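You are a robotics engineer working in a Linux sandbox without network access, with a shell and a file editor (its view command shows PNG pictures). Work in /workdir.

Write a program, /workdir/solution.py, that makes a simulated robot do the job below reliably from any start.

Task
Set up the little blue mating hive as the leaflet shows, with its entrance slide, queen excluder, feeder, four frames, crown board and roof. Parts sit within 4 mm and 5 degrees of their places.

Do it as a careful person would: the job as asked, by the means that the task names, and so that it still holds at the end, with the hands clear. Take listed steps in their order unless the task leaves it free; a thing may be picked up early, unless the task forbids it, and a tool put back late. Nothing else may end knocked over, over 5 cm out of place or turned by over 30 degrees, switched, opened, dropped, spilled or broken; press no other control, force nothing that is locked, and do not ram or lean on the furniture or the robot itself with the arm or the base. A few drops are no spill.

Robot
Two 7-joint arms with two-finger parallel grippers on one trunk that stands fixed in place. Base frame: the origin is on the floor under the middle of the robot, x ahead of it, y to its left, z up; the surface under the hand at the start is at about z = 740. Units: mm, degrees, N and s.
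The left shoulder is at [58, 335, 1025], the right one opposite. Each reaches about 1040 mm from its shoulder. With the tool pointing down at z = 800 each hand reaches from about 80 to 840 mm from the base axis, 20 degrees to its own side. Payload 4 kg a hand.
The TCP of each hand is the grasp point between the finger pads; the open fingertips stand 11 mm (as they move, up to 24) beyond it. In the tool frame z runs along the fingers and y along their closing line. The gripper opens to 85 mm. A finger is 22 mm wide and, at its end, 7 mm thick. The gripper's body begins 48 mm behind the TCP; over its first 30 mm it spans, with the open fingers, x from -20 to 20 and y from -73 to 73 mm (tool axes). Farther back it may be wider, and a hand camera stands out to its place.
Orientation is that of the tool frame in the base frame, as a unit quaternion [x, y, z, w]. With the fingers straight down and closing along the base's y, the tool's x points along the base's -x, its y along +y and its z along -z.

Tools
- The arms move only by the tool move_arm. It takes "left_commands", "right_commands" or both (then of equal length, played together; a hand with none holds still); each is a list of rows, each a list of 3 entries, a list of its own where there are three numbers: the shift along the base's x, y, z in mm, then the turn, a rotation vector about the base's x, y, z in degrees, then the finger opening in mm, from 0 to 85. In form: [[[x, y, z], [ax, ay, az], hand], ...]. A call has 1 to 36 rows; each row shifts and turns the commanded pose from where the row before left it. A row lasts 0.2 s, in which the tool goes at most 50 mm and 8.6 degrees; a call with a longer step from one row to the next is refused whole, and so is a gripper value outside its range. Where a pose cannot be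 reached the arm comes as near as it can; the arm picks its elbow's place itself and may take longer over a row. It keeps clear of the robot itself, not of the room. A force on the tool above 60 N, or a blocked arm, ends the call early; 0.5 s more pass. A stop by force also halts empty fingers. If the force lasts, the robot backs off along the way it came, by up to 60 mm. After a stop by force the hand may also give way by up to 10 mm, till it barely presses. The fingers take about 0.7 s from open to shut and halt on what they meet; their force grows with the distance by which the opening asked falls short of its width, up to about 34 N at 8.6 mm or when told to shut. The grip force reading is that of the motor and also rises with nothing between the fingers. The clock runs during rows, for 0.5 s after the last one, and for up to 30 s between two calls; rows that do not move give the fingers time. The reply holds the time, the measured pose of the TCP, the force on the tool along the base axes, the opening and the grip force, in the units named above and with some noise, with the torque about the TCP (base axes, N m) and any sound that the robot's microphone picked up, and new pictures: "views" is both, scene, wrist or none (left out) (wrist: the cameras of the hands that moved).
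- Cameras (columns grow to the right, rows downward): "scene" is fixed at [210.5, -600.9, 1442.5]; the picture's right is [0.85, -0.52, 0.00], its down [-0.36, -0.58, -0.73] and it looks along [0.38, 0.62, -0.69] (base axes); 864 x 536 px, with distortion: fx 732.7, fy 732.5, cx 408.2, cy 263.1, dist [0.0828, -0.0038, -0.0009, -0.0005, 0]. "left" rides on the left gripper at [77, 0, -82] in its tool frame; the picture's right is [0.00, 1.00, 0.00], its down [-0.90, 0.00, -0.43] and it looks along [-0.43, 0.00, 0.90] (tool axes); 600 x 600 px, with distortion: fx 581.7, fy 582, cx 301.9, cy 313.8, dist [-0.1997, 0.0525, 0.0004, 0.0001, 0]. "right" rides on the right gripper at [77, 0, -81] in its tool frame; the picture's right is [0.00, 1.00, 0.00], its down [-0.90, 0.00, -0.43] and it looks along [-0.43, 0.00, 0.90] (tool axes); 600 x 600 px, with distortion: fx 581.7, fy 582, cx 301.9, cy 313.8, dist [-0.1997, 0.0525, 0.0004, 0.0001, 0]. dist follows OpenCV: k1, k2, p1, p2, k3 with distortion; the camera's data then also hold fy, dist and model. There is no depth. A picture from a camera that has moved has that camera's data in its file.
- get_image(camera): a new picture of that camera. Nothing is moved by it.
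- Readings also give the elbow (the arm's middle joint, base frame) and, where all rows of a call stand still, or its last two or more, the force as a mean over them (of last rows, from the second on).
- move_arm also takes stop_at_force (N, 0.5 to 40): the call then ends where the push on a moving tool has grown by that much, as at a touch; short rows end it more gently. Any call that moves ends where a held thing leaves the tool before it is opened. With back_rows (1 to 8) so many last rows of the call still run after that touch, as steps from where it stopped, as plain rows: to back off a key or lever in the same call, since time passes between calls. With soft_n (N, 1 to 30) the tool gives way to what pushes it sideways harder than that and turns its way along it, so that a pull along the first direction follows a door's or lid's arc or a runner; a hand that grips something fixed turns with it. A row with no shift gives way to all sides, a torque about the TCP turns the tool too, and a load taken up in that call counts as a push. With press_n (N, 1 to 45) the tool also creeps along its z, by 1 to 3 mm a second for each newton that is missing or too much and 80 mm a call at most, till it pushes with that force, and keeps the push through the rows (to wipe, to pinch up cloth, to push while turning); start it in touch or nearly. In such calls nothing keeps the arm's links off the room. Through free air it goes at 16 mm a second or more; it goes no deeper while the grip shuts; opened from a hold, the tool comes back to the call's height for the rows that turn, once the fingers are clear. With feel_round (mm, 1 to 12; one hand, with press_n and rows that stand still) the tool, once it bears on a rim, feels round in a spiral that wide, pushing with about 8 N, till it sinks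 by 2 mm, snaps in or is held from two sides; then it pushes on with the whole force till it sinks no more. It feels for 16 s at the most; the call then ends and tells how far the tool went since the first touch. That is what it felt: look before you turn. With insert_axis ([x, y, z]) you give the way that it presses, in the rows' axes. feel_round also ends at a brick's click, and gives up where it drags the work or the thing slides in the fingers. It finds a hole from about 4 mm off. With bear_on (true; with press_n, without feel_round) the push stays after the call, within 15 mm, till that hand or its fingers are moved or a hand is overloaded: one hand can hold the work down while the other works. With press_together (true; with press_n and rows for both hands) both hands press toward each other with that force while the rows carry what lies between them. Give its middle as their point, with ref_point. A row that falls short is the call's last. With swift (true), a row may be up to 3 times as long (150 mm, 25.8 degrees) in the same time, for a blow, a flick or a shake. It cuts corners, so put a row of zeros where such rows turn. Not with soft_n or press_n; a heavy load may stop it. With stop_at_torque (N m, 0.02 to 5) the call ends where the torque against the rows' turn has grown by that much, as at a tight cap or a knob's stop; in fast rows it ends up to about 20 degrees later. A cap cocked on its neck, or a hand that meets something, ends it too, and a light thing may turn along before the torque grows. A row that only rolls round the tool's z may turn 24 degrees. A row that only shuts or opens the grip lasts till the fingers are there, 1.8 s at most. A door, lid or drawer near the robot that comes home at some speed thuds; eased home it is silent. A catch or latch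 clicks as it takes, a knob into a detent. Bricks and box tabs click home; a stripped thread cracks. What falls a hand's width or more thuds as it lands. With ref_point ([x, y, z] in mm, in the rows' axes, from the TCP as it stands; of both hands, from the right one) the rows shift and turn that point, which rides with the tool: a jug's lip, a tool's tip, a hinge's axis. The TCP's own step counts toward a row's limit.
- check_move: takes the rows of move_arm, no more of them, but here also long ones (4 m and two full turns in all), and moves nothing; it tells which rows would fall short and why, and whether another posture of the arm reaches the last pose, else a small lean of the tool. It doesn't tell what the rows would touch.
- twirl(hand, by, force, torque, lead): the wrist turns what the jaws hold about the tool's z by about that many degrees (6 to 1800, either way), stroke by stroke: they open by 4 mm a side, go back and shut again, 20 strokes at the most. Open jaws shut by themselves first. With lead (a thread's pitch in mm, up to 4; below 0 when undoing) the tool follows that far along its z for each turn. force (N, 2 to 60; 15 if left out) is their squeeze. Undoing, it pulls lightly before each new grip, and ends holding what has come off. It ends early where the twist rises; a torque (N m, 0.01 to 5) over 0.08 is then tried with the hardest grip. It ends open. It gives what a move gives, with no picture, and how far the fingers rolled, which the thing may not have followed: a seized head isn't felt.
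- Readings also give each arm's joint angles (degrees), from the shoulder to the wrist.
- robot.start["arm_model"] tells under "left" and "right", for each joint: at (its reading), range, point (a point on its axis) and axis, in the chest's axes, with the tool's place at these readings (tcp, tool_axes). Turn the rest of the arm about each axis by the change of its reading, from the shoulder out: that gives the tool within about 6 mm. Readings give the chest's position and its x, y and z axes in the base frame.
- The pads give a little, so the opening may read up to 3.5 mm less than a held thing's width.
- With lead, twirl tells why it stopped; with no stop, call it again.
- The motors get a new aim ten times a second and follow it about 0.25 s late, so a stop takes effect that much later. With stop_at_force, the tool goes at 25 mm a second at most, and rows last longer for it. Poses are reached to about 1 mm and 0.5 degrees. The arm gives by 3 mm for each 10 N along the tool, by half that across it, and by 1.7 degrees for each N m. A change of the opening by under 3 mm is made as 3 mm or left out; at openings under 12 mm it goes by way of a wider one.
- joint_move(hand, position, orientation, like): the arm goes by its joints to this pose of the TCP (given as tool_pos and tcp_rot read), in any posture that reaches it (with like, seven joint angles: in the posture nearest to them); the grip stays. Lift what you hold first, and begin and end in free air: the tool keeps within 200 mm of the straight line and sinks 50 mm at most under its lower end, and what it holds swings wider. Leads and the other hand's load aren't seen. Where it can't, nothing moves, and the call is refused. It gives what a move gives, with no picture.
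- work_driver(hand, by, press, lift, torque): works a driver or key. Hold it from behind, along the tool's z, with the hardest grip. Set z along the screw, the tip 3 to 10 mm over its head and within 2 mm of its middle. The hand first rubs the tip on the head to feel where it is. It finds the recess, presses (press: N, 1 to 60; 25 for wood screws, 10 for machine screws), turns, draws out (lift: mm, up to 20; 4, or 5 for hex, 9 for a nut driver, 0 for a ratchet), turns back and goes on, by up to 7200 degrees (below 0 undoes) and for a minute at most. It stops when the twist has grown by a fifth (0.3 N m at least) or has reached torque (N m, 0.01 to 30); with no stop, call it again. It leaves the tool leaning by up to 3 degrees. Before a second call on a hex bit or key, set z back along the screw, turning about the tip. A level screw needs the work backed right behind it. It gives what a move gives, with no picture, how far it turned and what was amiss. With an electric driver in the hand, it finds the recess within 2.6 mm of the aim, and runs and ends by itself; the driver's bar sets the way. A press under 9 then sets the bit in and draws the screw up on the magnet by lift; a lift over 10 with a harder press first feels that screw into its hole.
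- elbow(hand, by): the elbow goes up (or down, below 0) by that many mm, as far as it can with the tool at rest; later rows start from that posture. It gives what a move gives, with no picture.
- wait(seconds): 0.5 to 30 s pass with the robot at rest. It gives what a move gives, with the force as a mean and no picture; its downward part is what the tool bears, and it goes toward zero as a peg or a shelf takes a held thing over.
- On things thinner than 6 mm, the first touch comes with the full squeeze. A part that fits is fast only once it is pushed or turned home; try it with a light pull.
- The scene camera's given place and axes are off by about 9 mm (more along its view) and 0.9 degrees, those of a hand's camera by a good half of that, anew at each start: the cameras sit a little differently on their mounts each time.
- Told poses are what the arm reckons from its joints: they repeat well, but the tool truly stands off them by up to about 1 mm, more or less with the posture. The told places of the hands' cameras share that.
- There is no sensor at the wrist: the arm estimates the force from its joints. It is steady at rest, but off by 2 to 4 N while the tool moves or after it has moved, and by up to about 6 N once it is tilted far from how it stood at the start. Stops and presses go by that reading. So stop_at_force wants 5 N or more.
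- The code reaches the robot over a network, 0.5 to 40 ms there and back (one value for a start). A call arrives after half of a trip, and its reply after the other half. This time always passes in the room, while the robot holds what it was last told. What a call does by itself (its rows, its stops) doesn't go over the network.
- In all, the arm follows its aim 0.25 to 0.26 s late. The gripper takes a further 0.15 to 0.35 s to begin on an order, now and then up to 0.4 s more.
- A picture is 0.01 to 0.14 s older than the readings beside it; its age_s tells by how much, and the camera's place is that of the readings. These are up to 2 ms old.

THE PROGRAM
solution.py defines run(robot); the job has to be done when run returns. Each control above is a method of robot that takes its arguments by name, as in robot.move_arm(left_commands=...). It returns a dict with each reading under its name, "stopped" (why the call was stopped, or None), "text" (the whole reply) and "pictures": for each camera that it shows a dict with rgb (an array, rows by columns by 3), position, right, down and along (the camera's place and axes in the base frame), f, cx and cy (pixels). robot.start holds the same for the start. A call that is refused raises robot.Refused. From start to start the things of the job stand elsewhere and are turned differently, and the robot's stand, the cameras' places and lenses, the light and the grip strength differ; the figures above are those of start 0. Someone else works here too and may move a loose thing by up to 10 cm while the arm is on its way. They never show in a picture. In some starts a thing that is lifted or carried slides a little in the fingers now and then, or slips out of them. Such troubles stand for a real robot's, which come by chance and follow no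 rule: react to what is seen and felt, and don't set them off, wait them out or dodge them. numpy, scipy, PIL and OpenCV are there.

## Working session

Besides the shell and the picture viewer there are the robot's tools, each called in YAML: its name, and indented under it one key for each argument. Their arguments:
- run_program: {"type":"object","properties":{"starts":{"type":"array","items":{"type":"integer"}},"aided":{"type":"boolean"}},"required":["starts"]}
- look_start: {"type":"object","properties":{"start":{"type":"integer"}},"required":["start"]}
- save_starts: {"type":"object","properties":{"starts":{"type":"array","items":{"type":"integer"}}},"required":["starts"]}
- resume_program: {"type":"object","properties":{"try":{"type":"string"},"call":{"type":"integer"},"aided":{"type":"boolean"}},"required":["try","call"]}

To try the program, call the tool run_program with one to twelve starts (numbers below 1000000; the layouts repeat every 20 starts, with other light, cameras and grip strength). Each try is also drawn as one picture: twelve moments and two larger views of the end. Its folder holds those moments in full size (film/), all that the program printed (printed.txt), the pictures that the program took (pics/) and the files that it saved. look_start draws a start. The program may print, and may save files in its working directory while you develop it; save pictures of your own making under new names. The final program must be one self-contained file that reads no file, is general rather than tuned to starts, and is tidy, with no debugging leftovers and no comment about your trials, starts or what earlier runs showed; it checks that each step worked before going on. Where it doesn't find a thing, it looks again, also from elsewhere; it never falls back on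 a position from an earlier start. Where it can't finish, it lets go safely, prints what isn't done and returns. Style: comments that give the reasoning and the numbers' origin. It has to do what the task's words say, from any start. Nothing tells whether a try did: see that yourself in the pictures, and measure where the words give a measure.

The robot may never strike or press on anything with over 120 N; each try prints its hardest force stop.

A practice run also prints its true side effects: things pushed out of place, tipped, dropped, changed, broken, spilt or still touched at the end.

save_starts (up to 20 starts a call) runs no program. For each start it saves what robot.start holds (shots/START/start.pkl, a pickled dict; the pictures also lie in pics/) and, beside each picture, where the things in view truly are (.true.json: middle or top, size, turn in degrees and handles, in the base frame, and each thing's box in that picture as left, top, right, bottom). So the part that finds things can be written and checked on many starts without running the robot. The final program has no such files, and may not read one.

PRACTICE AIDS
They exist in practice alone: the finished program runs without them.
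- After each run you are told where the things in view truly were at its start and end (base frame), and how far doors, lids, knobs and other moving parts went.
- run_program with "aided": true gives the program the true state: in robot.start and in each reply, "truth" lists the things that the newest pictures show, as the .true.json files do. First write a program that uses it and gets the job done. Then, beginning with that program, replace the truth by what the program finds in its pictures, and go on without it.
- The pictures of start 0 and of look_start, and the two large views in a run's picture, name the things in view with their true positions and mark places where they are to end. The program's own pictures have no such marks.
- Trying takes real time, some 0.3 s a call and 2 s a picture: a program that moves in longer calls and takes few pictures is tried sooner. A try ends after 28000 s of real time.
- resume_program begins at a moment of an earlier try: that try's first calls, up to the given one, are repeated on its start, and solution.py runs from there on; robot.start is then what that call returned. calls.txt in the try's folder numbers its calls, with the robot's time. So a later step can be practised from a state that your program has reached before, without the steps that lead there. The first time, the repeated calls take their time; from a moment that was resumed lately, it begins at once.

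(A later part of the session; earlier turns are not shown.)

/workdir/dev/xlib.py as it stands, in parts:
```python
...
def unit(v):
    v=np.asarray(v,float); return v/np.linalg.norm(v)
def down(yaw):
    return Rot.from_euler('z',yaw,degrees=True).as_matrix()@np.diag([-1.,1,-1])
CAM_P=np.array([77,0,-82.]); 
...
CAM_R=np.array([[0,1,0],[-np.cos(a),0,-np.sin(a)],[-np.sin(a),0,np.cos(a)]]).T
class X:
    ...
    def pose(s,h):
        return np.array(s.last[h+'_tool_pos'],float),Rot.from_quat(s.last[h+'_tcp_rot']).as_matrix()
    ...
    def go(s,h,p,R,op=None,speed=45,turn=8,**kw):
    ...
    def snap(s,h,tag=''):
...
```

View /workdir/tmp/a.png

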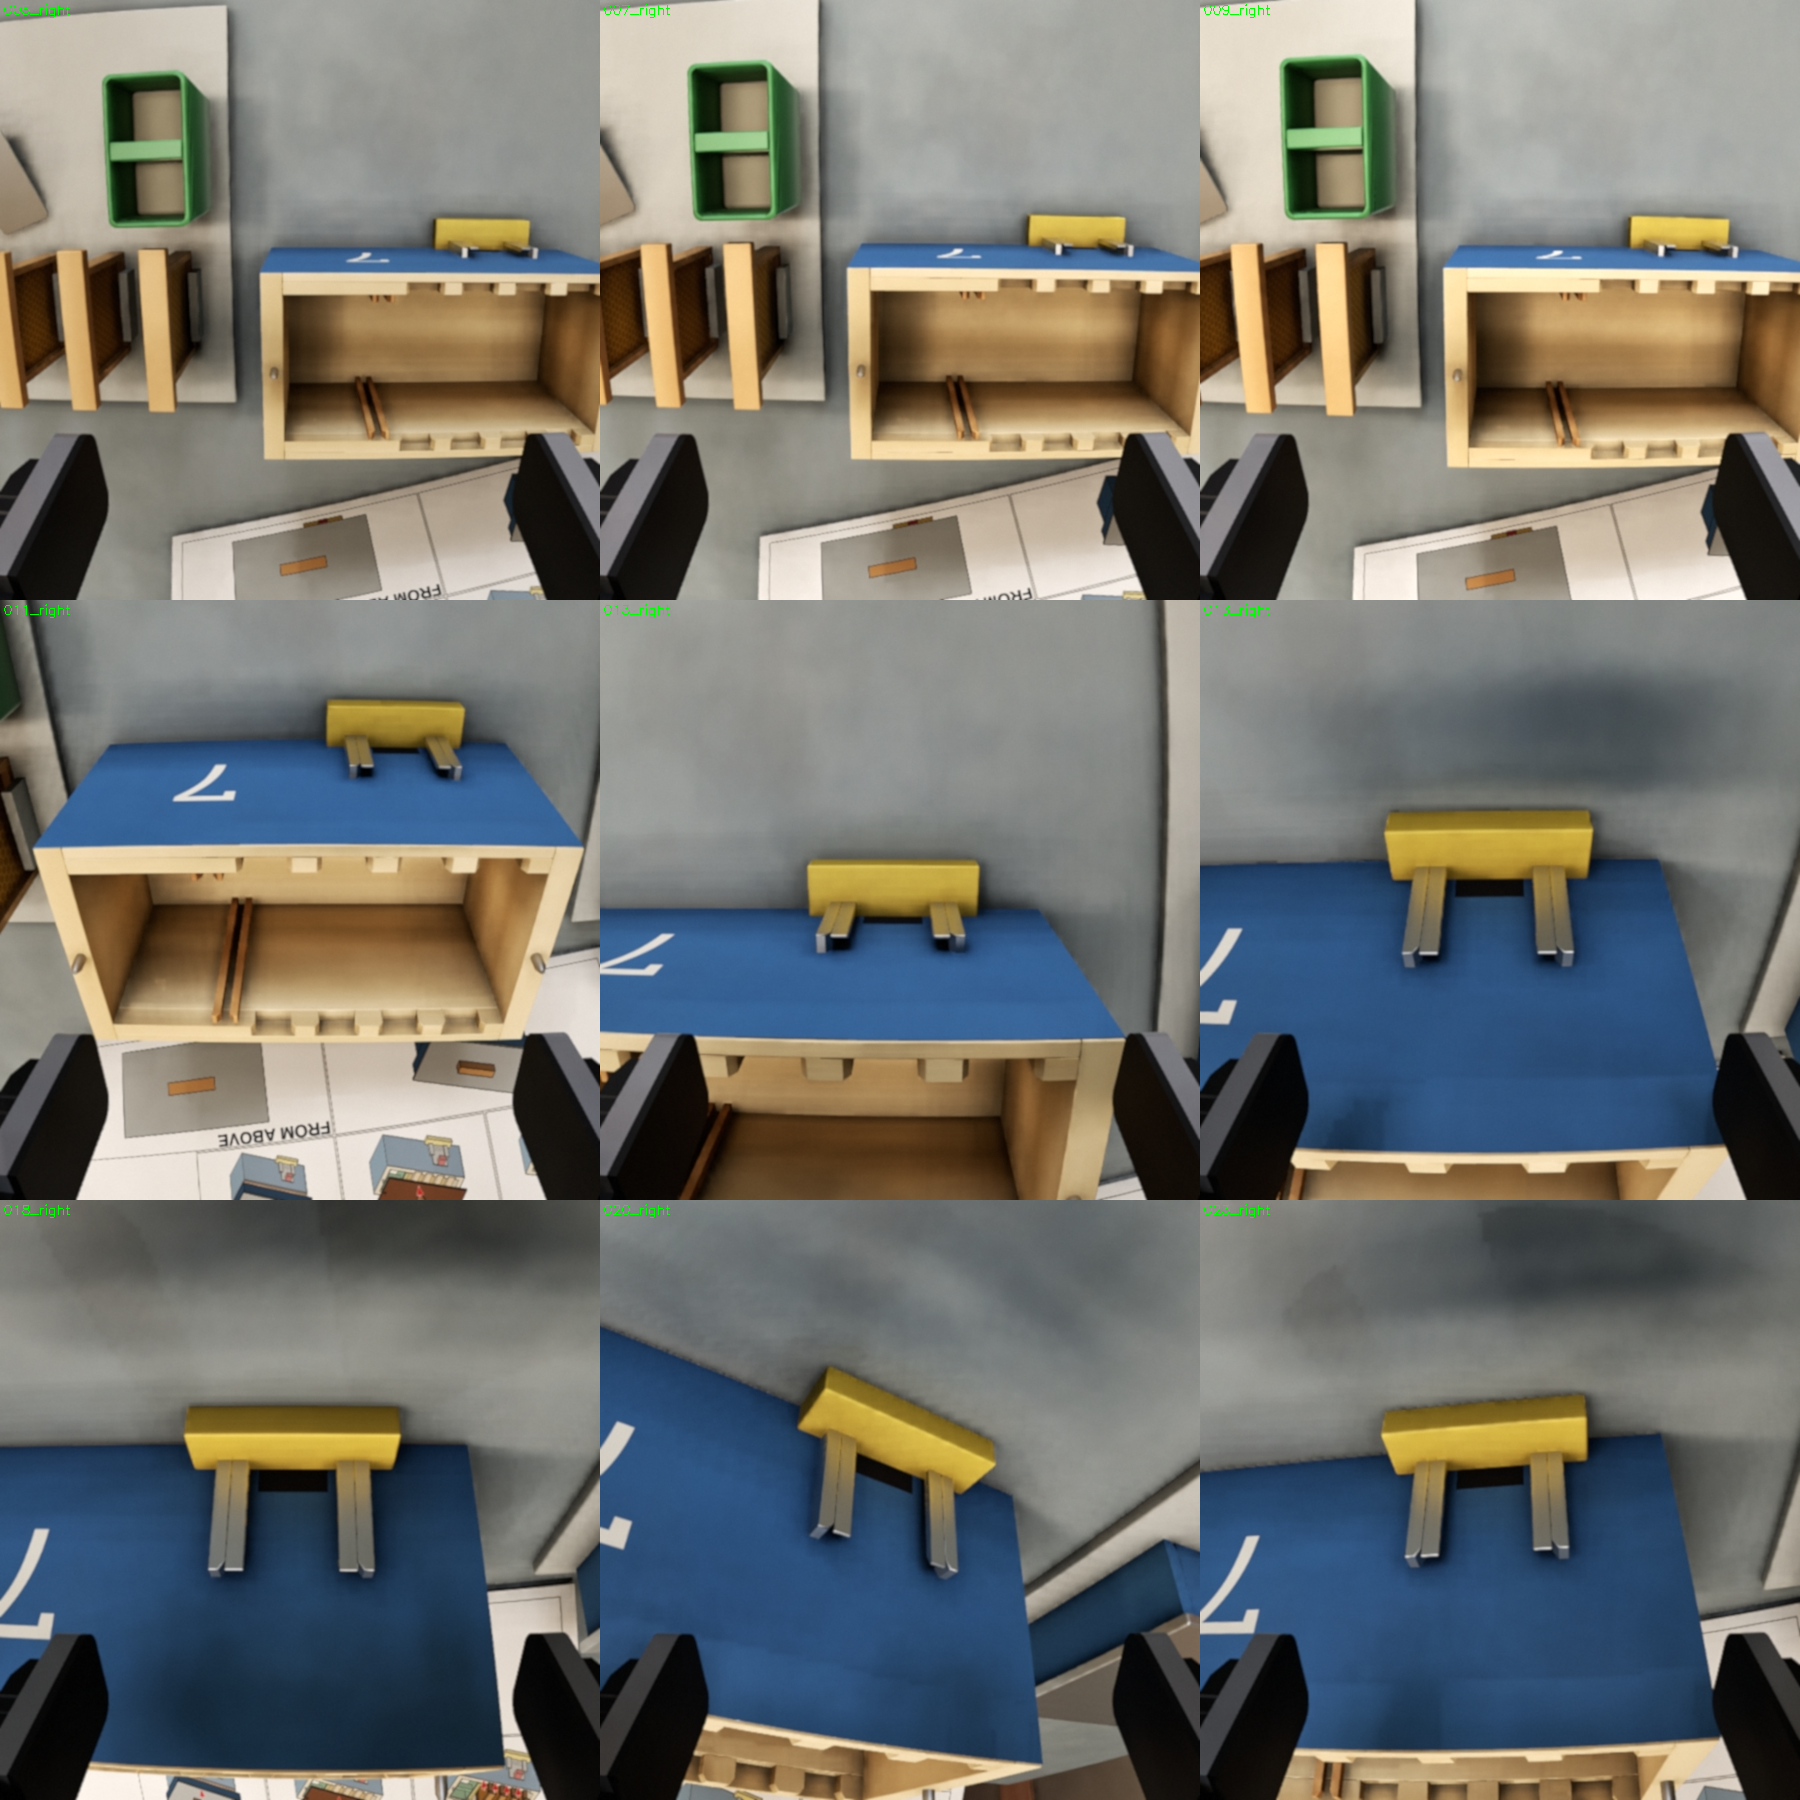

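View /workdir/tmp/b.png

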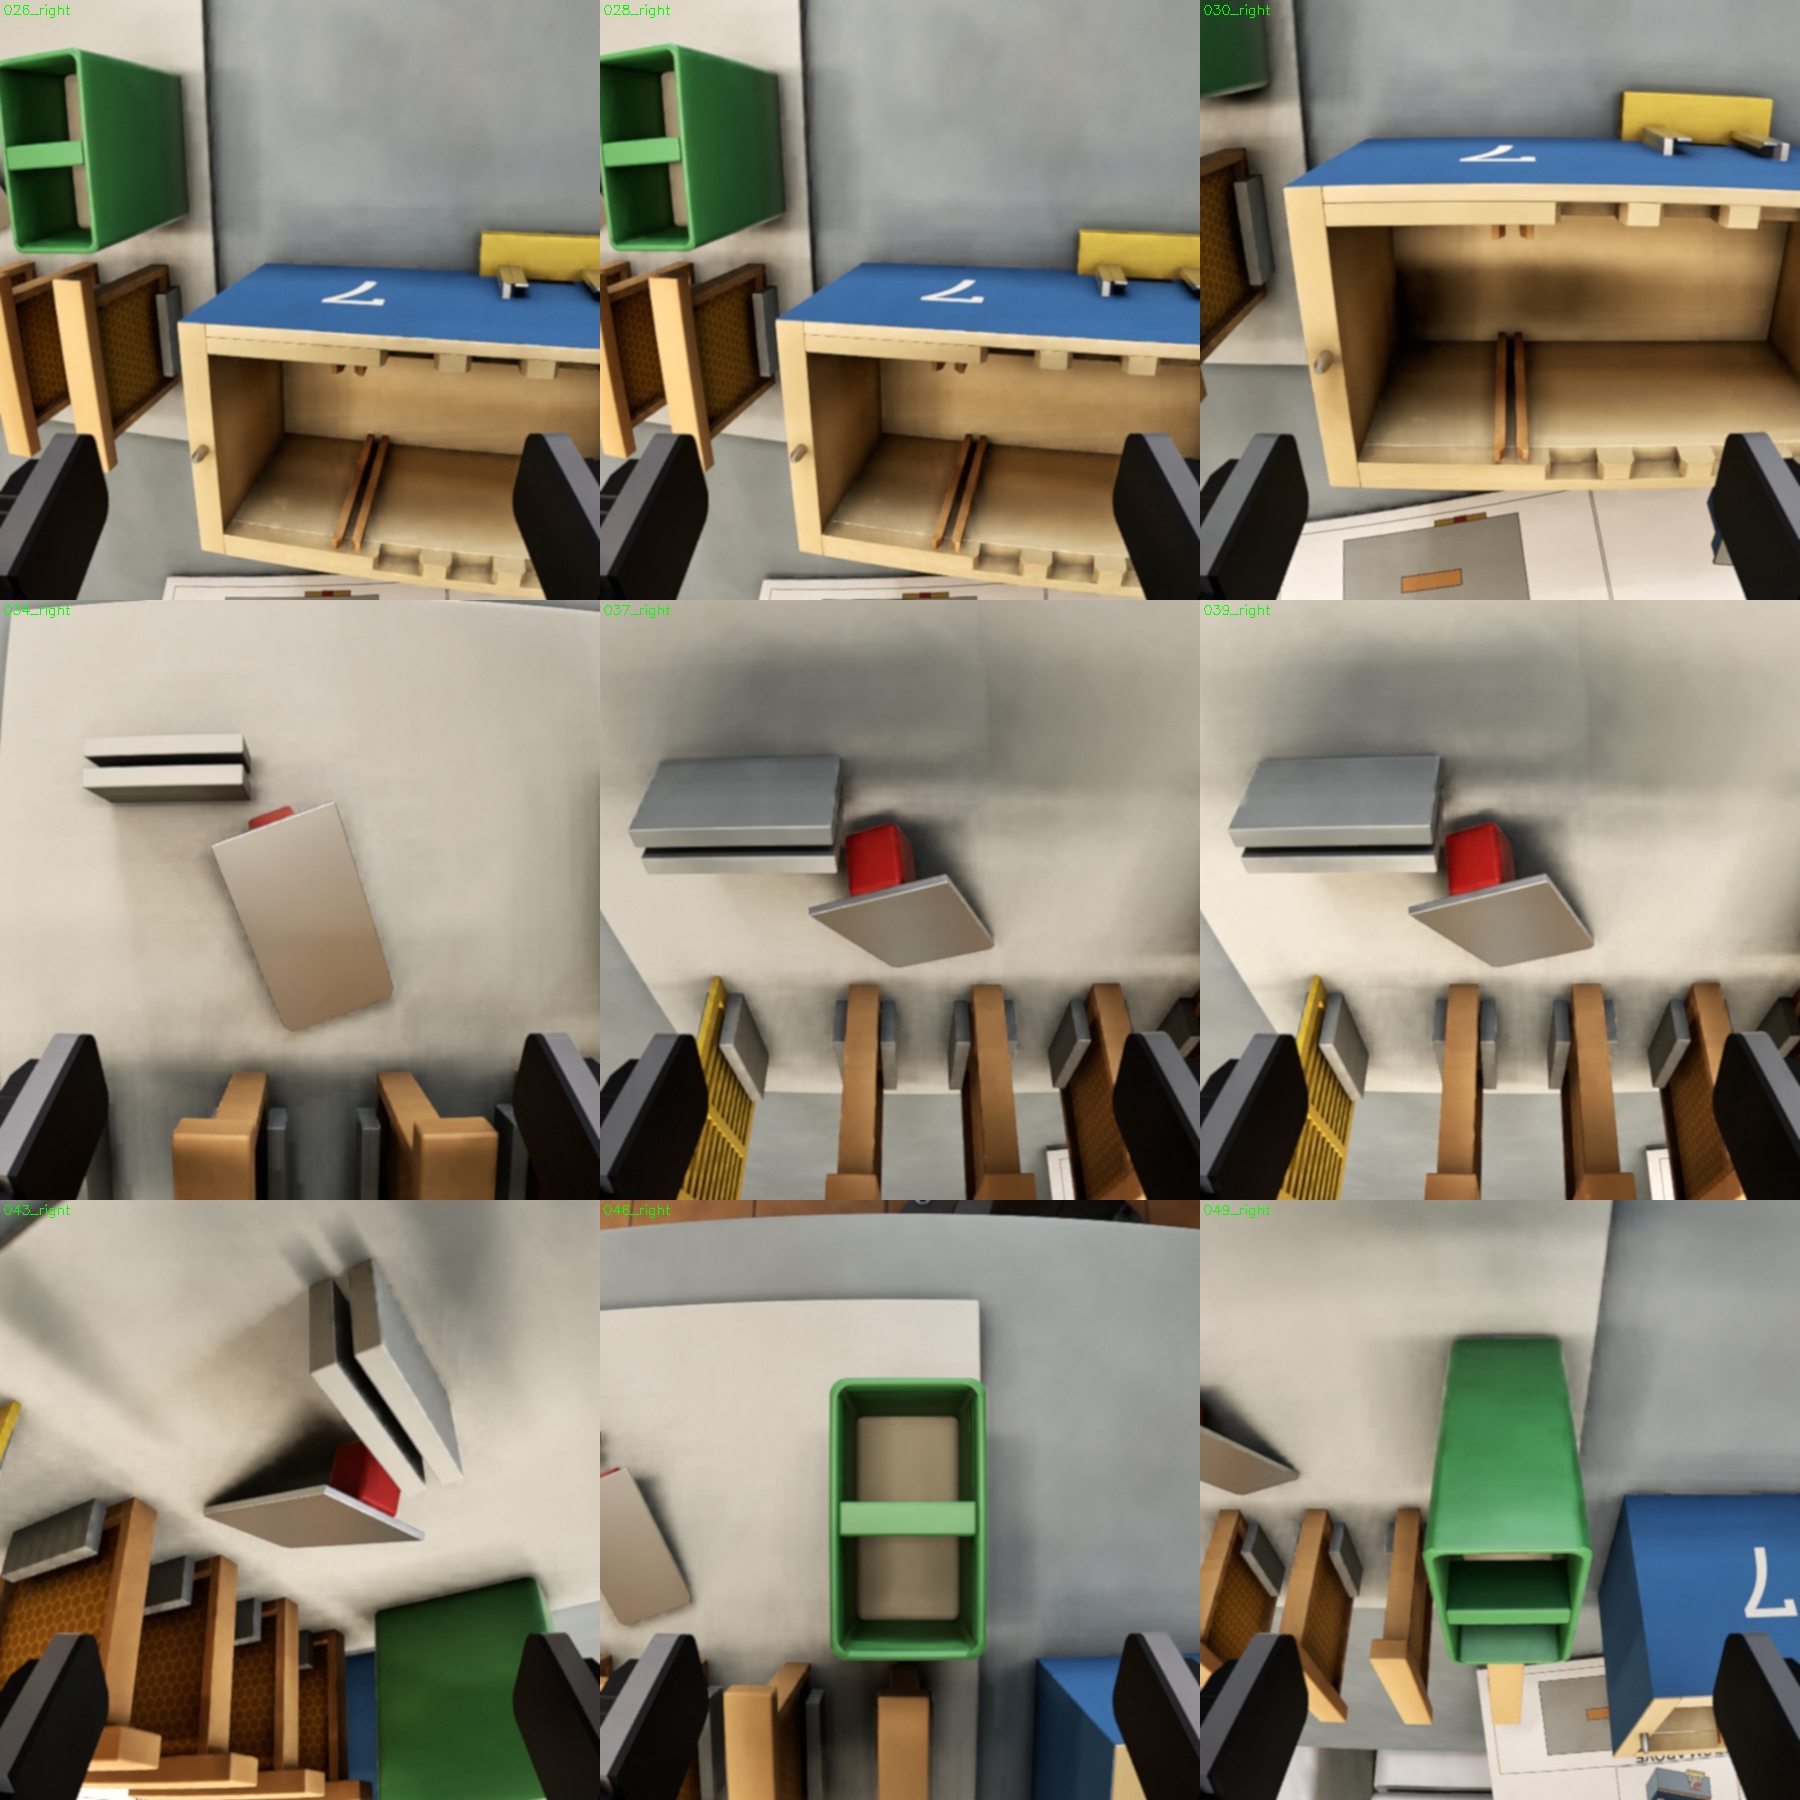

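View /workdir/tmp/c.png

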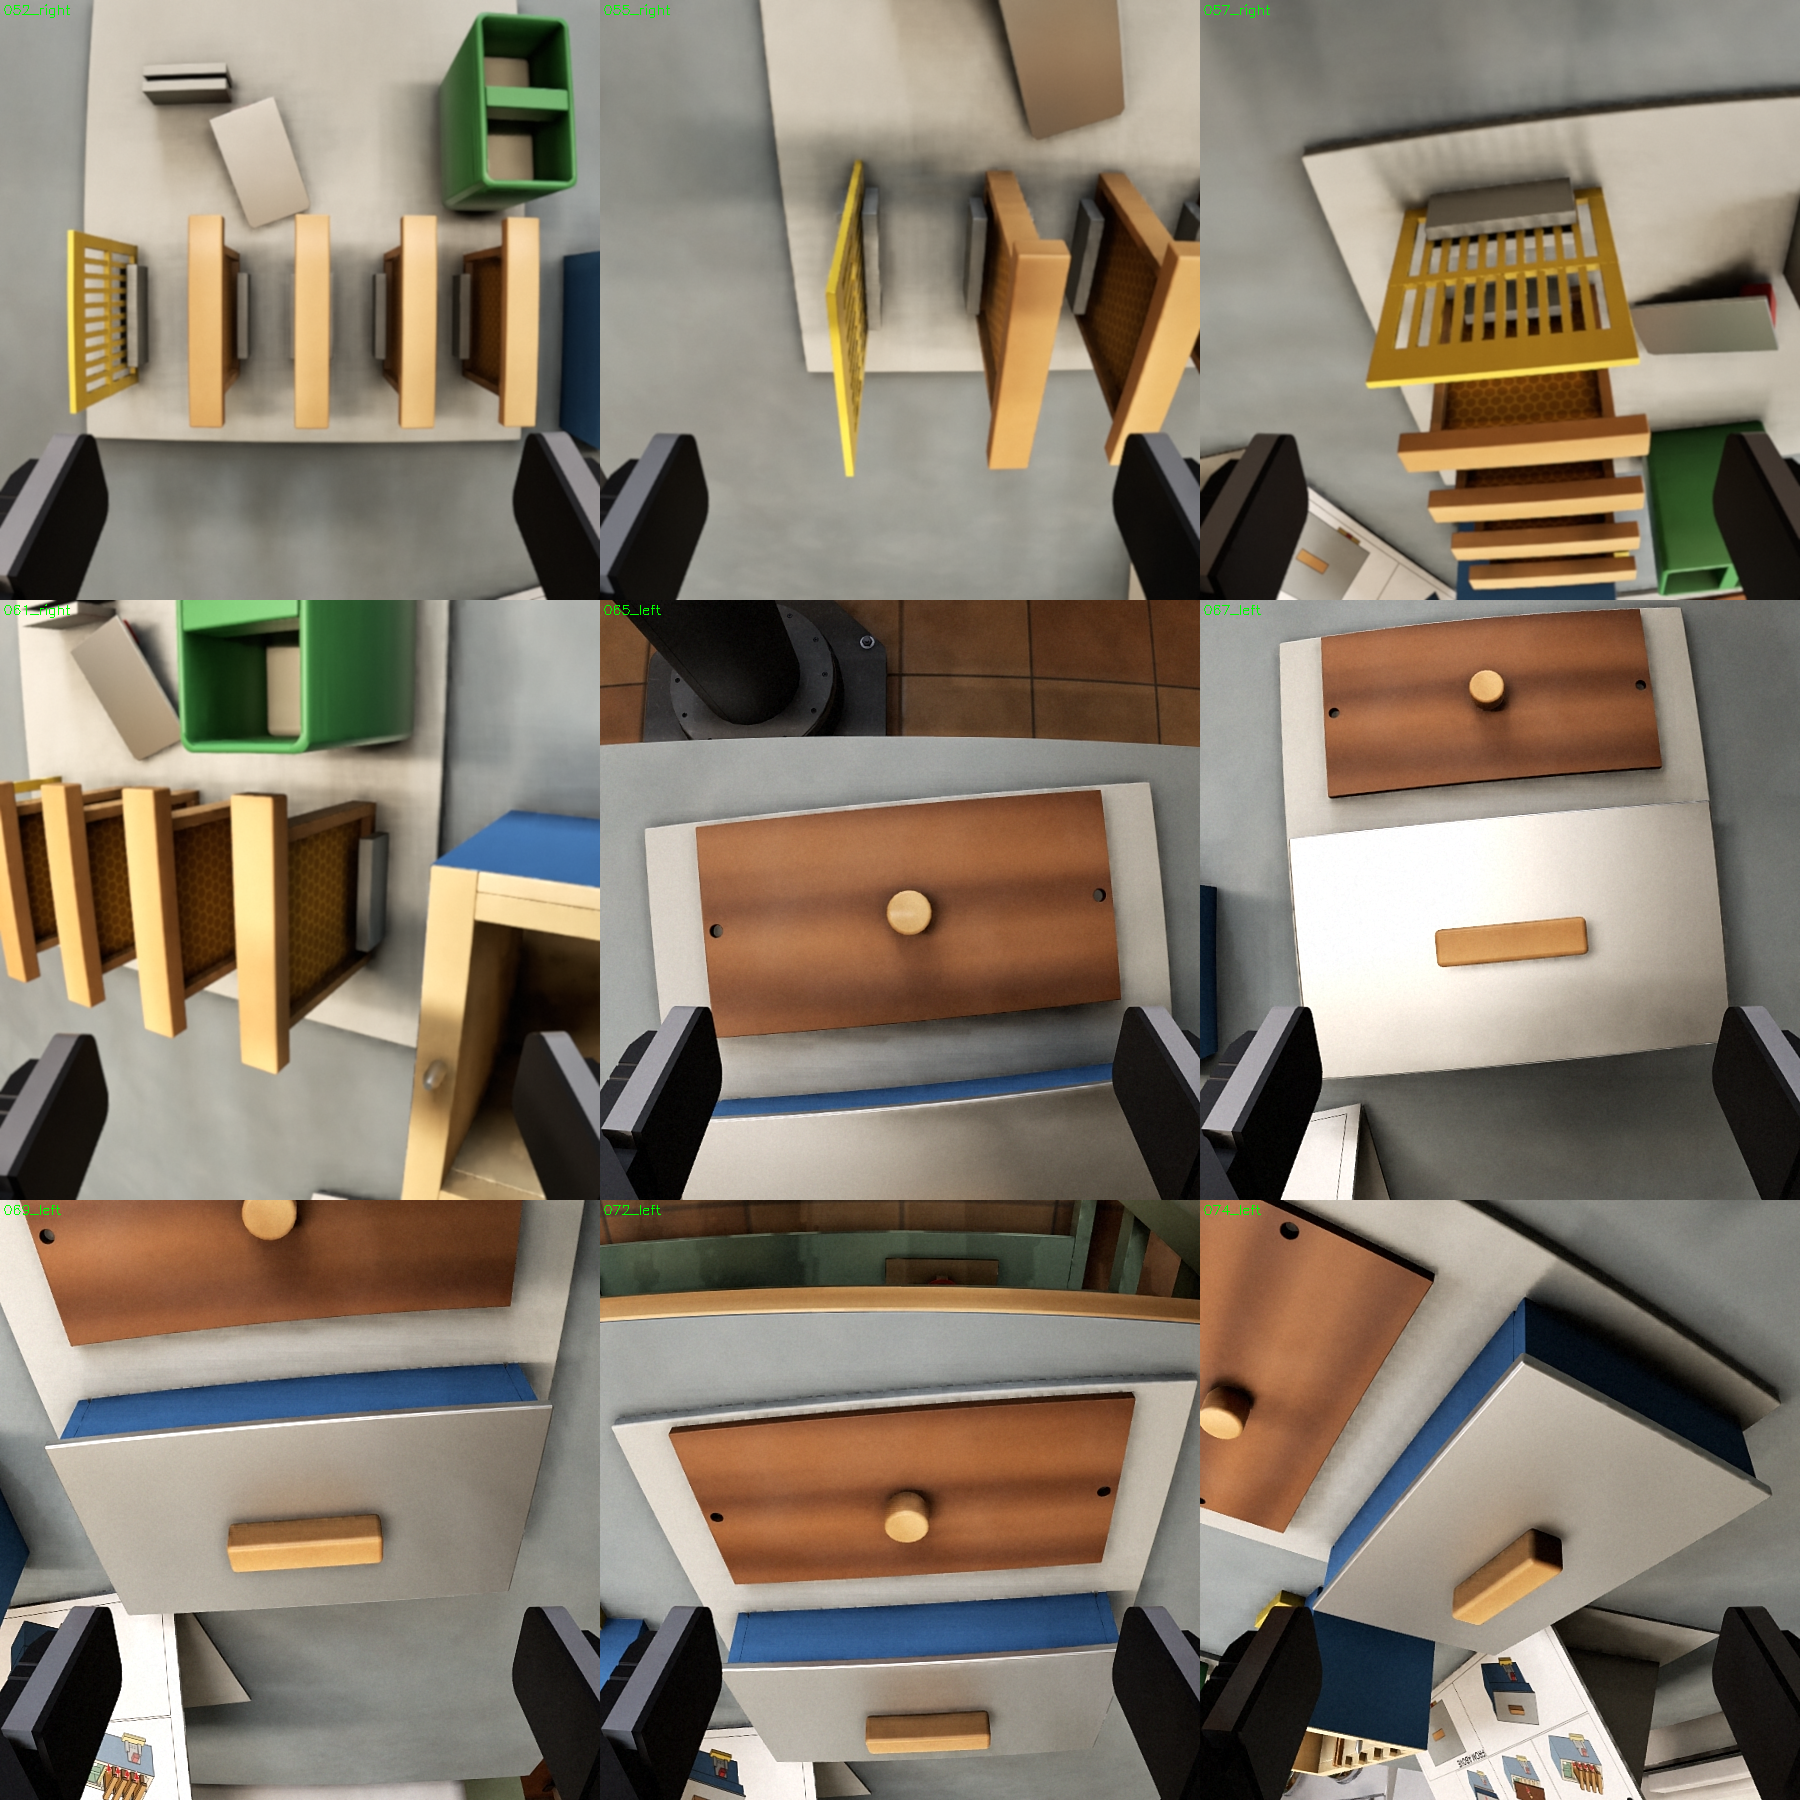

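```bash
cd /workdir; cat > solution.py <<'E'
import sys; sys.path.insert(0,'/workdir/dev')
from xlib import *
def run(robot):
    x=X(robot)
    def pr(tag,h='right'):
        r=x.last; print(tag,r['time'],r[h+'_tool_pos'],'F',r[h+'_force'],'M',r[h+'_moment'],'op',r[h+'_opening'],r[h+'_finger_force'],r['stopped'])
    x.go('left',[400,420,1100],down(0))
    h='right'
    R=down(-90)
    x.go(h,[528,-38,930],R,40); pr('above'); x.snap(h)
    x.go(h,[528,-38,845],R,40,speed=20); pr('down')
    x.last=robot.move_arm(right_commands=[[[0,0,0],[0,0,0],0]]); x.open[h]=0; pr('grip'); x.snap(h)
    x.last=robot.wait(seconds=0.5); pr('w')
    x.go(h,[528,-38,860],R,speed=5); pr('lift'); x.snap(h); robot.get_image(camera='scene')
    x.last=robot.wait(seconds=0.5); pr('w'); print(x.last['text'])
    x.go(h,[420,-38,860],R,speed=15); pr('mv')
    x.go(h,[440,-75,860],down(-45),speed=15,turn=4); pr('mv'); x.snap(h); robot.get_image(camera='scene')
    x.go(h,[440,-75,845],down(-45),speed=5); pr('dn')
    x.last=robot.move_arm(right_commands=[[[0,0,0],[0,0,0],40]]); x.open[h]=40; pr('rel')
    x.go(h,[440,-75,1000],down(-45)); x.snap(h)
    r=robot.check_move(right_commands=[[[400,0,0],[0,0,0],40]]); print({k:v for k,v in r.items()})
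    r=robot.check_move(right_commands=[[[40,0,0],[0,0,0],40],[[0,0,0],[0,0,170],40]]); print({k:v for k,v in r.items()})
    r=robot.check_move(right_commands=[[[40,0,0],[0,0,0],40]]); print({k:v for k,v in r.items()})
    r=robot.joint_move(hand='right',position=[500,-300,1000],orientation=[1,0,0,0]); print(r['text'])
E
```

```text
(no output)
```

run_program:
  starts: [6]

```text
start 6: the program ran to its end; ended at 28 s after 25 calls; force stops 0; side effects: none; picture: runs/005_start6/film.png
truly, at the start (base frame, mm): mating hive middle [567.0, -38.0, 801.0], turned -90.0 degrees; entrance slide middle [467.0, -341.0, 752.0], turned -70.0 degrees; queen excluder middle [560.0, -421.0, 796.0], turned -90.0 degrees; fondant feeder middle [454.0, -209.0, 796.0], turned -90.0 degrees; foundation frame middle [560.0, -210.0, 792.0], turned -90.0 degrees; foundation frame middle [560.0, -260.0, 792.0], turned -90.0 degrees; foundation frame middle [560.0, -310.0, 792.0], turned -90.0 degrees; foundation frame middle [560.0, -360.0, 792.0], turned -90.0 degrees; crown board middle [398.0, 254.0, 759.0], turned -84.0 degrees; hive roof middle [555.0, 269.0, 781.0], turned -84.0 degrees; mating hive leaflet middle [808.0, -8.0, 873.0], turned -76.0 degrees; mating hive fittings board middle [495.0, -315.0, 758.0], turned -90.0 degrees; mating hive parts board middle [483.0, 262.0, 744.0], turned -84.0 degrees
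truly, at the end (base frame, mm): mating hive middle [567.0, -38.0, 801.0], turned -90.0 degrees; entrance slide middle [467.0, -341.0, 752.0], turned -70.0 degrees; queen excluder middle [560.0, -421.0, 796.0], turned -90.0 degrees; fondant feeder middle [454.0, -209.0, 796.0], turned -90.0 degrees; foundation frame middle [560.0, -210.0, 792.0], turned -90.0 degrees; foundation frame middle [560.0, -260.0, 792.0], turned -90.0 degrees; foundation frame middle [560.0, -310.0, 792.0], turned -90.0 degrees; foundation frame middle [560.0, -360.0, 792.0], turned -90.0 degrees; crown board middle [398.0, 254.0, 759.0], turned -84.0 degrees; hive roof middle [555.0, 269.0, 781.0], turned -84.0 degrees; mating hive fittings board middle [495.0, -315.0, 758.0], turned -90.0 degrees; mating hive parts board middle [483.0, 262.0, 744.0], turned -84.0 degrees
5, 117.4, -175.5]
mv 11.6 [491.5, -221.2, 1028.5] F [1.2, -1.0, 0.0] M [0.21, 0.06, 0.11] op 0.0 22.8 None
go err right [440 -75 860] 200.8 3.8 [57.6, 68.6, 120.8, 91.2, -65.3, 117.5, -175.5]
mv 12.7 [484.2, -205.3, 1006.3] F [0.6, 0.0, -0.1] M [-0.05, -0.14, 0.12] op 0.0 23.0 None
go err right [440 -75 845] 173.4 4.0 [60.4, 73.1, 121.7, 96.3, -68.4, 117.4, -175.3]
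dn 15.8 [474.0, -185.1, 974.6] F [0.3, -0.1, 0.2] M [-0.18, -0.11, 0.19] op 0.0 22.2 None
rel 17.2 [474.0, -185.1, 974.6] F [0.2, -0.2, 0.1] M [-0.17, -0.13, 0.18] op 40.0 0.2 None
go err right [ 440  -75 1000] 116.0 4.0 [60.7, 73.1, 121.8, 96.5, -68.3, 117.4, -175.5]
{'stopped': None, 'text': 'right hand would fall short: row 1 (row 1: joint 6, 7 at its end (1 is at the shoulder); short by 396.0 mm and 0.0 degrees; no clear posture reaches the last pose from here)', 'right hand would fall short': 'row 1 (row 1: joint 6, 7 at its end (1 is at the shoulder); short by 396.0 mm and 0.0 degrees; no clear posture reaches the last pose from here)', 'pictures': {}}
{'stopped': None, 'text': 'right hand would fall short: row 1 (row 1: joint 6, 7 at its end (1 is at the shoulder); short by 36.0 mm and 0.0 degrees; another posture of the arm reaches the last pose)', 'right hand would fall short': 'row 1 (row 1: joint 6, 7 at its end (1 is at the shoulder); short by 36.0 mm and 0.0 degrees; another posture of the arm reaches the last pose)', 'pictures': {}}
{'stopped': None, 'text': 'right hand would fall short: row 1 (row 1: joint 6, 7 at its end (1 is at the shoulder); short by 36.0 mm and 0.0 degrees; another posture of the arm reaches the last pose)', 'right hand would fall short': 'row 1 (row 1: joint 6, 7 at its end (1 is at the shoulder); short by 36.0 mm and 0.0 degrees; another posture of the arm reaches the last pose)', 'pictures': {}}
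time: 27.8
left_tool_pos: [399.8, 419.9, 1099.9]
left_tcp_rot: [0.0, 1.0, 0.0, 0.0]
left_force: [0.2, 0.2, -0.7]
left_moment: [0.0, -0.1, 0.12]
left_opening: 85.2
left_finger_force: 0.1
left_joint angles: [-72.6, 18.1, -76.9, 89.4, 17.6, 86.5, 175.3]
left_elbow: [86.8, 452.1, 1427.0]
right_tool_pos: [500.3, -300.0, 1000.2]
right_tcp_rot: [1.0, -0.002, 0.002, 0.0]
right_force: [2.4, 0.1, -0.5]
right_moment: [0.01, 0.04, -0.02]
right_opening: 40.0
right_finger_force: 0.1
right_joint angles: [21.5, 21.0, 25.0, 90.9, -9.2, 70.1, 5.0]
right_elbow: [205.0, -279.0, 1417.0]
chest position: [0.0, -0.0, 1024.7]
chest axes: [[1.0, 0.0, 0.0], [0.0, 1.0, 0.0], [0.0, 0.0, 1.0]]
```

```bash
cd /workdir; cat > tmp/k.py <<'E'
import pickle,numpy as np
from scipy.spatial.transform import Rotation as Rot
np.set_printoptions(precision=2,suppress=True,linewidth=150)
def fk(m,q):
    R=np.eye(3); t=np.zeros(3); P=[];A=[]
    for p,a,d in zip(np.array(m['point']),np.array(m['axis']),np.array(q)-m['at']):
        P.append(R@p+t);A.append(R@a)
        r=Rot.from_rotvec(a/np.linalg.norm(a)*d,degrees=True).as_matrix()
        t=t+R@(p-r@p); R=R@r
    return R@m['tcp']+t+[0,0,1025],R@np.array(m['tool_axes']).T,np.array(P),np.array(A)
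for s in (0,6):
  st=pickle.load(open(f'shots/{s}/start.pkl','rb'))
  for h in('left','right'):
    p,R,P,A=fk(st['arm_model'][h],np.zeros(7))
    print(h,p,'\n',R,'\n',np.hstack([P,A]))
m=st['arm_model']['right']
for q,p in (([21.5, 21.0, 25.0, 90.9, -9.2, 70.1, 5.0],[500.3, -300.0, 1000.2]),([60.4, 73.1, 121.7, 96.3, -68.4, 117.4, -175.3],[474.0, -185.1, 974.6]),([74.1, 30.6, 78.2, 72.7, -34.8, 76.4, -168.4],[557.9, -69.9, 1145.2])):
    print(fk(m,q)[0]-p)
E
python3 tmp/k.py; head -20 runs/005_start6/printed.txt | cut -c1-200; cat runs/005_start6/calls.txt | tail -4
```

```text
left [  59.93  328.68 2069.59] 
 [[-1.  0. -0.]
 [-0. -1.  0.]
 [-0.  0.  1.]] 
 [[  60.    330.   -128.4     0.      0.     -1.  ]
 [  60.02  335.38    0.      0.      1.      0.  ]
 [  60.03  341.78  210.34   -0.     -0.      1.  ]
 [  60.03  335.36  420.7    -0.      1.     -0.  ]
 [  59.96  328.95  629.14   -0.      0.      1.  ]
 [  59.98  328.81  735.09   -0.      1.     -0.  ]
 [  59.96  328.66  902.49   -0.      0.      1.  ]]
right [  59.96 -328.62 2069.71] 
 [[-1.  0. -0.]
 [-0. -1. -0.]
 [-0. -0.  1.]] 
 [[  60.   -330.   -128.4     0.      0.      1.  ]
 [  60.04 -335.38    0.      0.      1.      0.  ]
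 [  60.01 -341.76  210.33    0.      0.     -1.  ]
 [  59.97 -335.39  420.79    0.      1.     -0.  ]
 [  59.97 -329.05  629.25    0.      0.     -1.  ]
 [  59.99 -328.84  735.21   -0.      1.     -0.  ]
 [  60.   -328.65  902.61    0.      0.     -1.  ]]
left [  60.18  328.62 2069.64] 
 [[-1.  0.  0.]
 [-0. -1.  0.]
 [ 0.  0.  1.]] 
 [[  60.    330.   -128.4     0.      0.     -1.  ]
 [  60.06  335.35    0.     -0.      1.      0.  ]
 [  60.09  341.73  210.34    0.     -0.      1.  ]
 [  60.03  335.37  420.7    -0.      1.      0.  ]
 [  60.02  328.92  629.17    0.     -0.      1.  ]
 [  60.09  328.75  735.14   -0.      1.      0.  ]
 [  60.15  328.63  902.54    0.      0.      1.  ]]
right [  59.91 -328.64 2069.65] 
 [[-1. -0.  0.]
 [ 0. -1.  0.]
 [ 0.  0.  1.]] 
 [[  60.   -330.   -128.4     0.      0.      1.  ]
 [  60.   -335.32    0.      0.      1.      0.  ]
 [  59.98 -341.8   210.42    0.      0.     -1.  ]
 [  59.91 -335.42  420.74    0.      1.      0.  ]
 [  59.86 -329.02  629.23   -0.      0.     -1.  ]
 [  59.94 -328.87  735.15    0.      1.      0.  ]
 [  59.95 -328.67  902.55   -0.     -0.     -1.  ]]
[-0.46  0.09 -0.55]
[ 0.38 -0.1  -0.07]
[-0.  -0.2  0. ]
go err right [528 -38 930] 217.2 49.8 [54.7, 63.8, 118.8, 85.7, -62.7, 117.5, -175.6]
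above 5.0 [494.9, -224.2, 1036.8] F [0.6, -1.4, -2.4] M [0.2, -0.01, 0.14] op 40.0 0.0 None
go err right [528 -38 845] 268.2 49.8 [54.8, 63.9, 118.6, 86.2, -62.7, 117.3, -175.3]
down 5.8 [493.7, -224.4, 1034.8] F [0.4, -0.1, 0.2] M [0.01, 0.02, 0.09] op 40.0 0.0 None
grip 7.2 [493.7, -224.4, 1034.9] F [0.4, 0.1, 0.2] M [-0.02, 0.03, 0.1] op 0.0 22.6 None
w 8.2 [493.7, -224.4, 1034.9] F [0.4, -0.3, 0.0] M [0.03, 0.02, 0.1] op 0.0 23.0 None
go err right [528 -38 860] 253.5 49.3 [55.1, 65.0, 119.7, 87.3, -63.5, 117.5, -175.2]
lift 9.7 [493.1, -222.4, 1030.4] F [1.3, 0.4, -0.1] M [-0.04, 0.12, 0.15] op 0.0 22.6 None
w 10.8 [493.3, -222.4, 1030.6] F [1.2, 0.5, -0.1] M [-0.04, 0.12, 0.15] op 0.0 22.9 None
time: 10.8
left_tool_pos: [399.7, 419.9, 1099.9]
left_tcp_rot: [0.0, 1.0, 0.0, 0.0]
left_force: [0.7, -0.7, -0.5]
left_mean force: [0.8, -0.85, -0.61]
left_moment: [0.13, -0.03, 0.04]
left_opening: 85.2
left_finger_force: 0.0
left_joint angles: [-72.6, 18.1, -76.8, 89.4, 17.6, 86.5, 175.3]
left_elbow: [86.7, 452.2, 1426.9]
right_tool_pos: [493.3, -222.4, 1030.6]
22 18.0 s check_move
23 18.0 s check_move
24 18.1 s check_move
25 27.8 s joint_move
```

```bash
cd /workdir; cat >> dev/xlib.py <<'E'

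class Kin:
    def __init__(s,m,chest=(0,0,1025)):
        s.at=np.array(m['at']); s.P=np.array(m['point'])+chest; s.A=np.array([unit(a) for a in m['axis']])
        s.tcp=np.array(m['tcp'])+chest; s.R=np.array(m['tool_axes']).T; s.rng=np.array(m['range'])
    def fk(s,q):
        R=np.eye(3); t=np.zeros(3); P=[];A=[]
        rs=Rot.from_rotvec(s.A*(np.asarray(q)-s.at)[:,None],degrees=True).as_matrix()
        for p,a,r in zip(s.P,s.A,rs):
            P.append(R@p+t);A.append(R@a); t=t+R@(p-r@p); R=R@r
        return R@s.tcp+t,R@s.R,np.array(P),np.array(A)
    def ik(s,p,R,q3=0.):
        W=p-309.5*R[:,2]; d=W-s.P[0]; sg=s.fk(np.zeros(7))[3][0][2]
        q=np.array([sg*np.degrees(np.arctan2(d[1],d[0])),25,q3,80,0,75,0.])
        for it in range(60):
            t,Q,P,A=s.fk(q)
            if it==0:
                q[6]=np.degrees(np.arctan2(np.cross(Q[:,0],R[:,0])@A[6],Q[:,0]@R[:,0])); continue
            e=np.r_[p-t,200*Rot.from_matrix(R@Q.T).as_rotvec()]
            if np.linalg.norm(e)<0.05: break
            J=np.vstack([np.cross(A,t-P).T,200*A.T]); J[:,2]=0
            dq=J.T@np.linalg.solve(J@J.T+100*np.eye(6),e)
            q+=np.degrees(dq*min(1,0.3/np.abs(dq).max()))
        q[6]=(q[6]+180)%360-180
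        return q,np.linalg.norm(e),np.minimum(q-s.rng[:,0],s.rng[:,1]-q).min()
def jgo(s,h,p,R):
    k=Kin(s.r.start['arm_model'][h]); p=np.asarray(p,float)
    q,e,m=k.ik(p,R)
    if e>1 or m<0: print('ik?',p.round(),q.round(),round(e,1),round(m,1))
    try:
        s.last=s.r.joint_move(hand=h,position=p.tolist(),orientation=Rot.from_matrix(R).as_quat().tolist(),like=np.clip(q,k.rng[:,0],k.rng[:,1]).tolist())
    except s.r.Refused as ex:
        print('refused',ex); return False
    return True
X.jgo=jgo
def pr(s,tag,h='right'):
    r=s.last; print(tag,r['time'],r[h+'_tool_pos'],'F',r[h+'_force'],'M',r[h+'_moment'],'op',r[h+'_opening'],r[h+'_finger_force'],r[h+'_joint angles'],r['stopped'])
X.pr=pr
def grip(s,h,op):
    s.open[h]=op; s.last=s.r.move_arm(**{h+'_commands':[[[0,0,0],[0,0,0],op]]})
X.grip=grip
def tilt(R,ax,deg): return Rot.from_rotvec(unit(ax)*deg,degrees=True).as_matrix()@R
E
cat > solution.py <<'E'
import sys; sys.path.insert(0,'/workdir/dev')
from xlib import *
def run(robot):
    x=X(robot); pr=x.pr
    x.jgo('left',[400,420,1100],down(180))
    h='right'
    R=down(270)
    x.jgo(h,[528,-38,1000],R); pr('jm')
    x.go(h,[528,-38,930],R,40); pr('above'); x.snap(h)
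    x.go(h,[528,-38,845],R,40,speed=20); pr('down')
    x.grip(h,0); pr('grip'); x.snap(h)
    x.last=robot.wait(seconds=0.5); pr('w')
    x.go(h,[528,-38,860],R,speed=5); pr('lift'); x.snap(h); robot.get_image(camera='scene')
    x.last=robot.wait(seconds=0.5); pr('w')
    x.go(h,[420,-38,860],R,speed=15); pr('mv')
    x.go(h,[440,-75,860],down(315),speed=15,turn=4); pr('mv'); x.snap(h); robot.get_image(camera='scene')
    x.go(h,[440,-75,845],down(315),speed=5); pr('dn')
    x.grip(h,40); pr('rel')
    x.go(h,[440,-75,1000],down(315)); x.snap(h)
E
```

```text
(no output)
```

run_program:
  starts: [6]

```text
start 6: the program ran to its end; ended at 36 s after 20 calls; force stops 0; side effects: none; picture: runs/006_start6/film.png
truly, at the start (base frame, mm): mating hive middle [567.0, -38.0, 801.0], turned -90.0 degrees; entrance slide middle [467.0, -341.0, 752.0], turned -70.0 degrees; queen excluder middle [560.0, -421.0, 796.0], turned -90.0 degrees; fondant feeder middle [454.0, -209.0, 796.0], turned -90.0 degrees; foundation frame middle [560.0, -210.0, 792.0], turned -90.0 degrees; foundation frame middle [560.0, -260.0, 792.0], turned -90.0 degrees; foundation frame middle [560.0, -310.0, 792.0], turned -90.0 degrees; foundation frame middle [560.0, -360.0, 792.0], turned -90.0 degrees; crown board middle [398.0, 254.0, 759.0], turned -84.0 degrees; hive roof middle [555.0, 269.0, 781.0], turned -84.0 degrees; mating hive leaflet middle [808.0, -8.0, 873.0], turned -76.0 degrees; mating hive fittings board middle [495.0, -315.0, 758.0], turned -90.0 degrees; mating hive parts board middle [483.0, 262.0, 744.0], turned -84.0 degrees
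truly, at the end (base frame, mm): mating hive middle [467.0, -47.0, 801.0], turned -45.0 degrees; entrance slide middle [467.0, -341.0, 752.0], turned -70.0 degrees; queen excluder middle [560.0, -421.0, 796.0], turned -90.0 degrees; fondant feeder middle [454.0, -209.0, 796.0], turned -90.0 degrees; foundation frame middle [560.0, -210.0, 792.0], turned -90.0 degrees; foundation frame middle [560.0, -260.0, 792.0], turned -90.0 degrees; foundation frame middle [560.0, -310.0, 792.0], turned -90.0 degrees; foundation frame middle [560.0, -360.0, 792.0], turned -90.0 degrees; crown board middle [398.0, 254.0, 759.0], turned -84.0 degrees; hive roof middle [555.0, 269.0, 781.0], turned -84.0 degrees; mating hive fittings board middle [495.0, -315.0, 758.0], turned -90.0 degrees; mating hive parts board middle [483.0, 262.0, 744.0], turned -84.0 degrees; mating hive leaflet middle [808.0, -8.0, 873.0], turned -76.0 degrees
jm 18.4 [528.4, -37.8, 999.9] F [1.8, -0.8, -0.1] M [0.04, 0.16, 0.13] op 85.2 0.1 [31.0, 35.2, -1.5, 65.7, 0.7, 78.9, 57.5] None
above 19.8 [527.6, -38.0, 930.4] F [1.0, 0.8, 0.1] M [-0.29, 0.06, 0.05] op 40.0 0.0 [30.9, 38.2, -1.8, 73.5, 1.4, 68.5, 57.2] None
down 21.4 [527.9, -38.0, 844.3] F [0.9, -0.1, 1.1] M [-0.09, -0.1, 0.13] op 40.0 0.0 [31.6, 43.8, -0.6, 79.9, 0.7, 56.4, 57.7] None
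grip 22.7 [527.7, -38.1, 844.4] F [0.3, 0.7, 2.3] M [-0.36, -0.02, 0.1] op 12.1 27.7 [31.6, 43.8, -0.6, 80.0, 0.7, 56.4, 57.7] None
w 23.8 [527.7, -38.1, 844.4] F [0.8, 0.9, 1.6] M [-0.27, 0.06, 0.02] op 12.1 27.5 [31.6, 43.8, -0.6, 80.0, 0.7, 56.4, 57.6] None
lift 25.5 [528.7, -38.6, 860.5] F [0.4, -0.2, -4.8] M [0.02, 0.32, 0.16] op 12.1 27.8 [31.3, 42.4, -0.7, 79.3, 0.6, 58.2, 57.5] None
w 26.6 [528.5, -38.4, 860.2] F [0.5, -0.3, -4.9] M [0.03, 0.32, 0.16] op 12.1 28.3 [31.3, 42.5, -0.8, 79.3, 0.6, 58.2, 57.5] None
mv 28.8 [419.4, -38.3, 860.4] F [1.2, 0.8, -6.8] M [0.03, 0.33, 0.21] op 12.1 27.8 [37.4, 32.9, -2.1, 98.7, 1.3, 48.5, 50.2] None
mv 31.7 [440.6, -75.5, 860.3] F [1.7, -0.4, -6.8] M [-0.21, 0.33, 0.0] op 12.1 27.9 [24.7, 33.2, -13.3, 99.5, 9.7, 48.5, 92.3] None
dn 33.1 [439.3, -75.3, 845.2] F [0.7, 1.4, -5.0] M [-0.36, 0.07, 0.25] op 12.1 27.8 [25.0, 34.3, -13.0, 101.0, 10.5, 45.4, 92.0] None
rel 34.5 [439.5, -74.4, 845.4] F [1.6, 0.0, 0.0] M [-0.04, 0.06, 0.11] op 39.7 0.0 [24.7, 34.7, -13.3, 100.4, 10.1, 46.2, 92.4] None
```

```bash
cd /workdir; cat >> dev/xlib.py <<'E'
def jlook(s,h,target,along,dist,up=(1,0,0),tag='',joint=True):
    along=unit(along); dn=np.asarray(up,float); dn=unit(dn-along*(dn@along)); rt=np.cross(dn,along)
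    Rc=np.stack([rt,dn,along],1); R=Rc@CAM_R.T
    p=np.asarray(target,float)-along*dist-R@CAM_P
    if joint:
        q,Q=s.pose(h)
        if q[2]<980: s.go(h,[q[0],q[1],980],Q)
        if not s.jgo(h,[p[0],p[1],max(p[2],980)],R): return
    s.go(h,p,R); s.last=s.r.wait(seconds=0.5)
    return s.snap(h,tag)
X.jlook=jlook
E
cat > solution.py <<'E'
import sys; sys.path.insert(0,'/workdir/dev')
from xlib import *
def run(robot):
    x=X(robot); pr=x.pr
    x.jgo('left',[400,420,1100],down(180))
    h='right'; B=(-1,0,0)
    H=np.array([578,-38,852.])
    x.jlook(h,H,[0,0,-1],280,up=B,tag='hive')
    x.jlook(h,H,[0,0,-1],260,up=(0,1,0),tag='hive')
    x.jlook(h,H,[0,-0.3,-1],260,up=(0,-1,0),tag='hive')
    x.jlook(h,H,[-0.3,0,-1],260,up=B,tag='hive')
    x.jlook(h,H+[-44,-42,0],[0,0,-1],135,up=B,tag='groove')
    x.jlook(h,H+[44,-42,0],[0,0,-1],135,up=B,tag='groove',joint=False)
    x.jlook(h,H+[44,30,0],[0,0,-1],135,up=B,tag='notch',joint=False)
    x.jlook(h,H+[-44,50,0],[0,0,-1],135,up=B,tag='notch',joint=False)
    x.jlook(h,H+[-44,-10,-10],[-0.6,0,-0.8],150,up=B,tag='notch',joint=False)
    x.jlook(h,[516,12,795],[0.0,0,-1],150,up=B,tag='rail')
    x.jlook(h,[516,12,795],[0.1,0,-1],150,up=(0,1,0),tag='rail')
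    x.jlook(h,[516,12,790],[0.15,0.8,-0.6],170,up=(0,0,1),tag='rail side')
    x.jlook(h,[425,-388,770],[0,0,-1],150,up=B,tag='stand')
    x.jlook(h,[467,-341,760],[0,0,-1],170,up=(0,1,0),tag='slide')
    x.jlook(h,[467,-341,760],[-0.3,0.8,-0.5],170,up=(0,0,1),tag='slide')
    x.jlook(h,[560,-421,800],[0,0.85,-0.5],190,up=(0,0,1),tag='excl')
    x.jlook(h,[560,-360,800],[0.5,0.6,-0.6],220,up=(0,0,1),tag='frame')
    x.jlook(h,[454,-209,830],[0,0,-1],160,up=B,tag='feeder')
    x.go(h,[450,-300,1050],x.pose(h)[1])
    x.jgo(h,[450,-300,1050],down(180))
    for op in (60,30,14,0):
        x.grip(h,op); x.snap(h,'fing%d'%op); pr('op')
    x.jgo(h,[400,-450,1050],down(180))
    h='left'
    x.jlook(h,H,[0,0,-1],280,up=B,tag='hive')
    x.jlook(h,H,[0,0,-1],260,up=(0,-1,0),tag='hive')
    x.jlook(h,H,[0,0.3,-1],260,up=(0,1,0),tag='hive')
    x.jlook(h,H,[0.5,-0.5,-1],260,up=(1,-1,0),tag='hive')
    x.jlook(h,[398,254,750],[0,0,-1],260,up=B,tag='crown')
    x.jlook(h,[555,269,800],[-0.2,0,-1],300,up=B,tag='roof')
E
```

```text
(no output)
```

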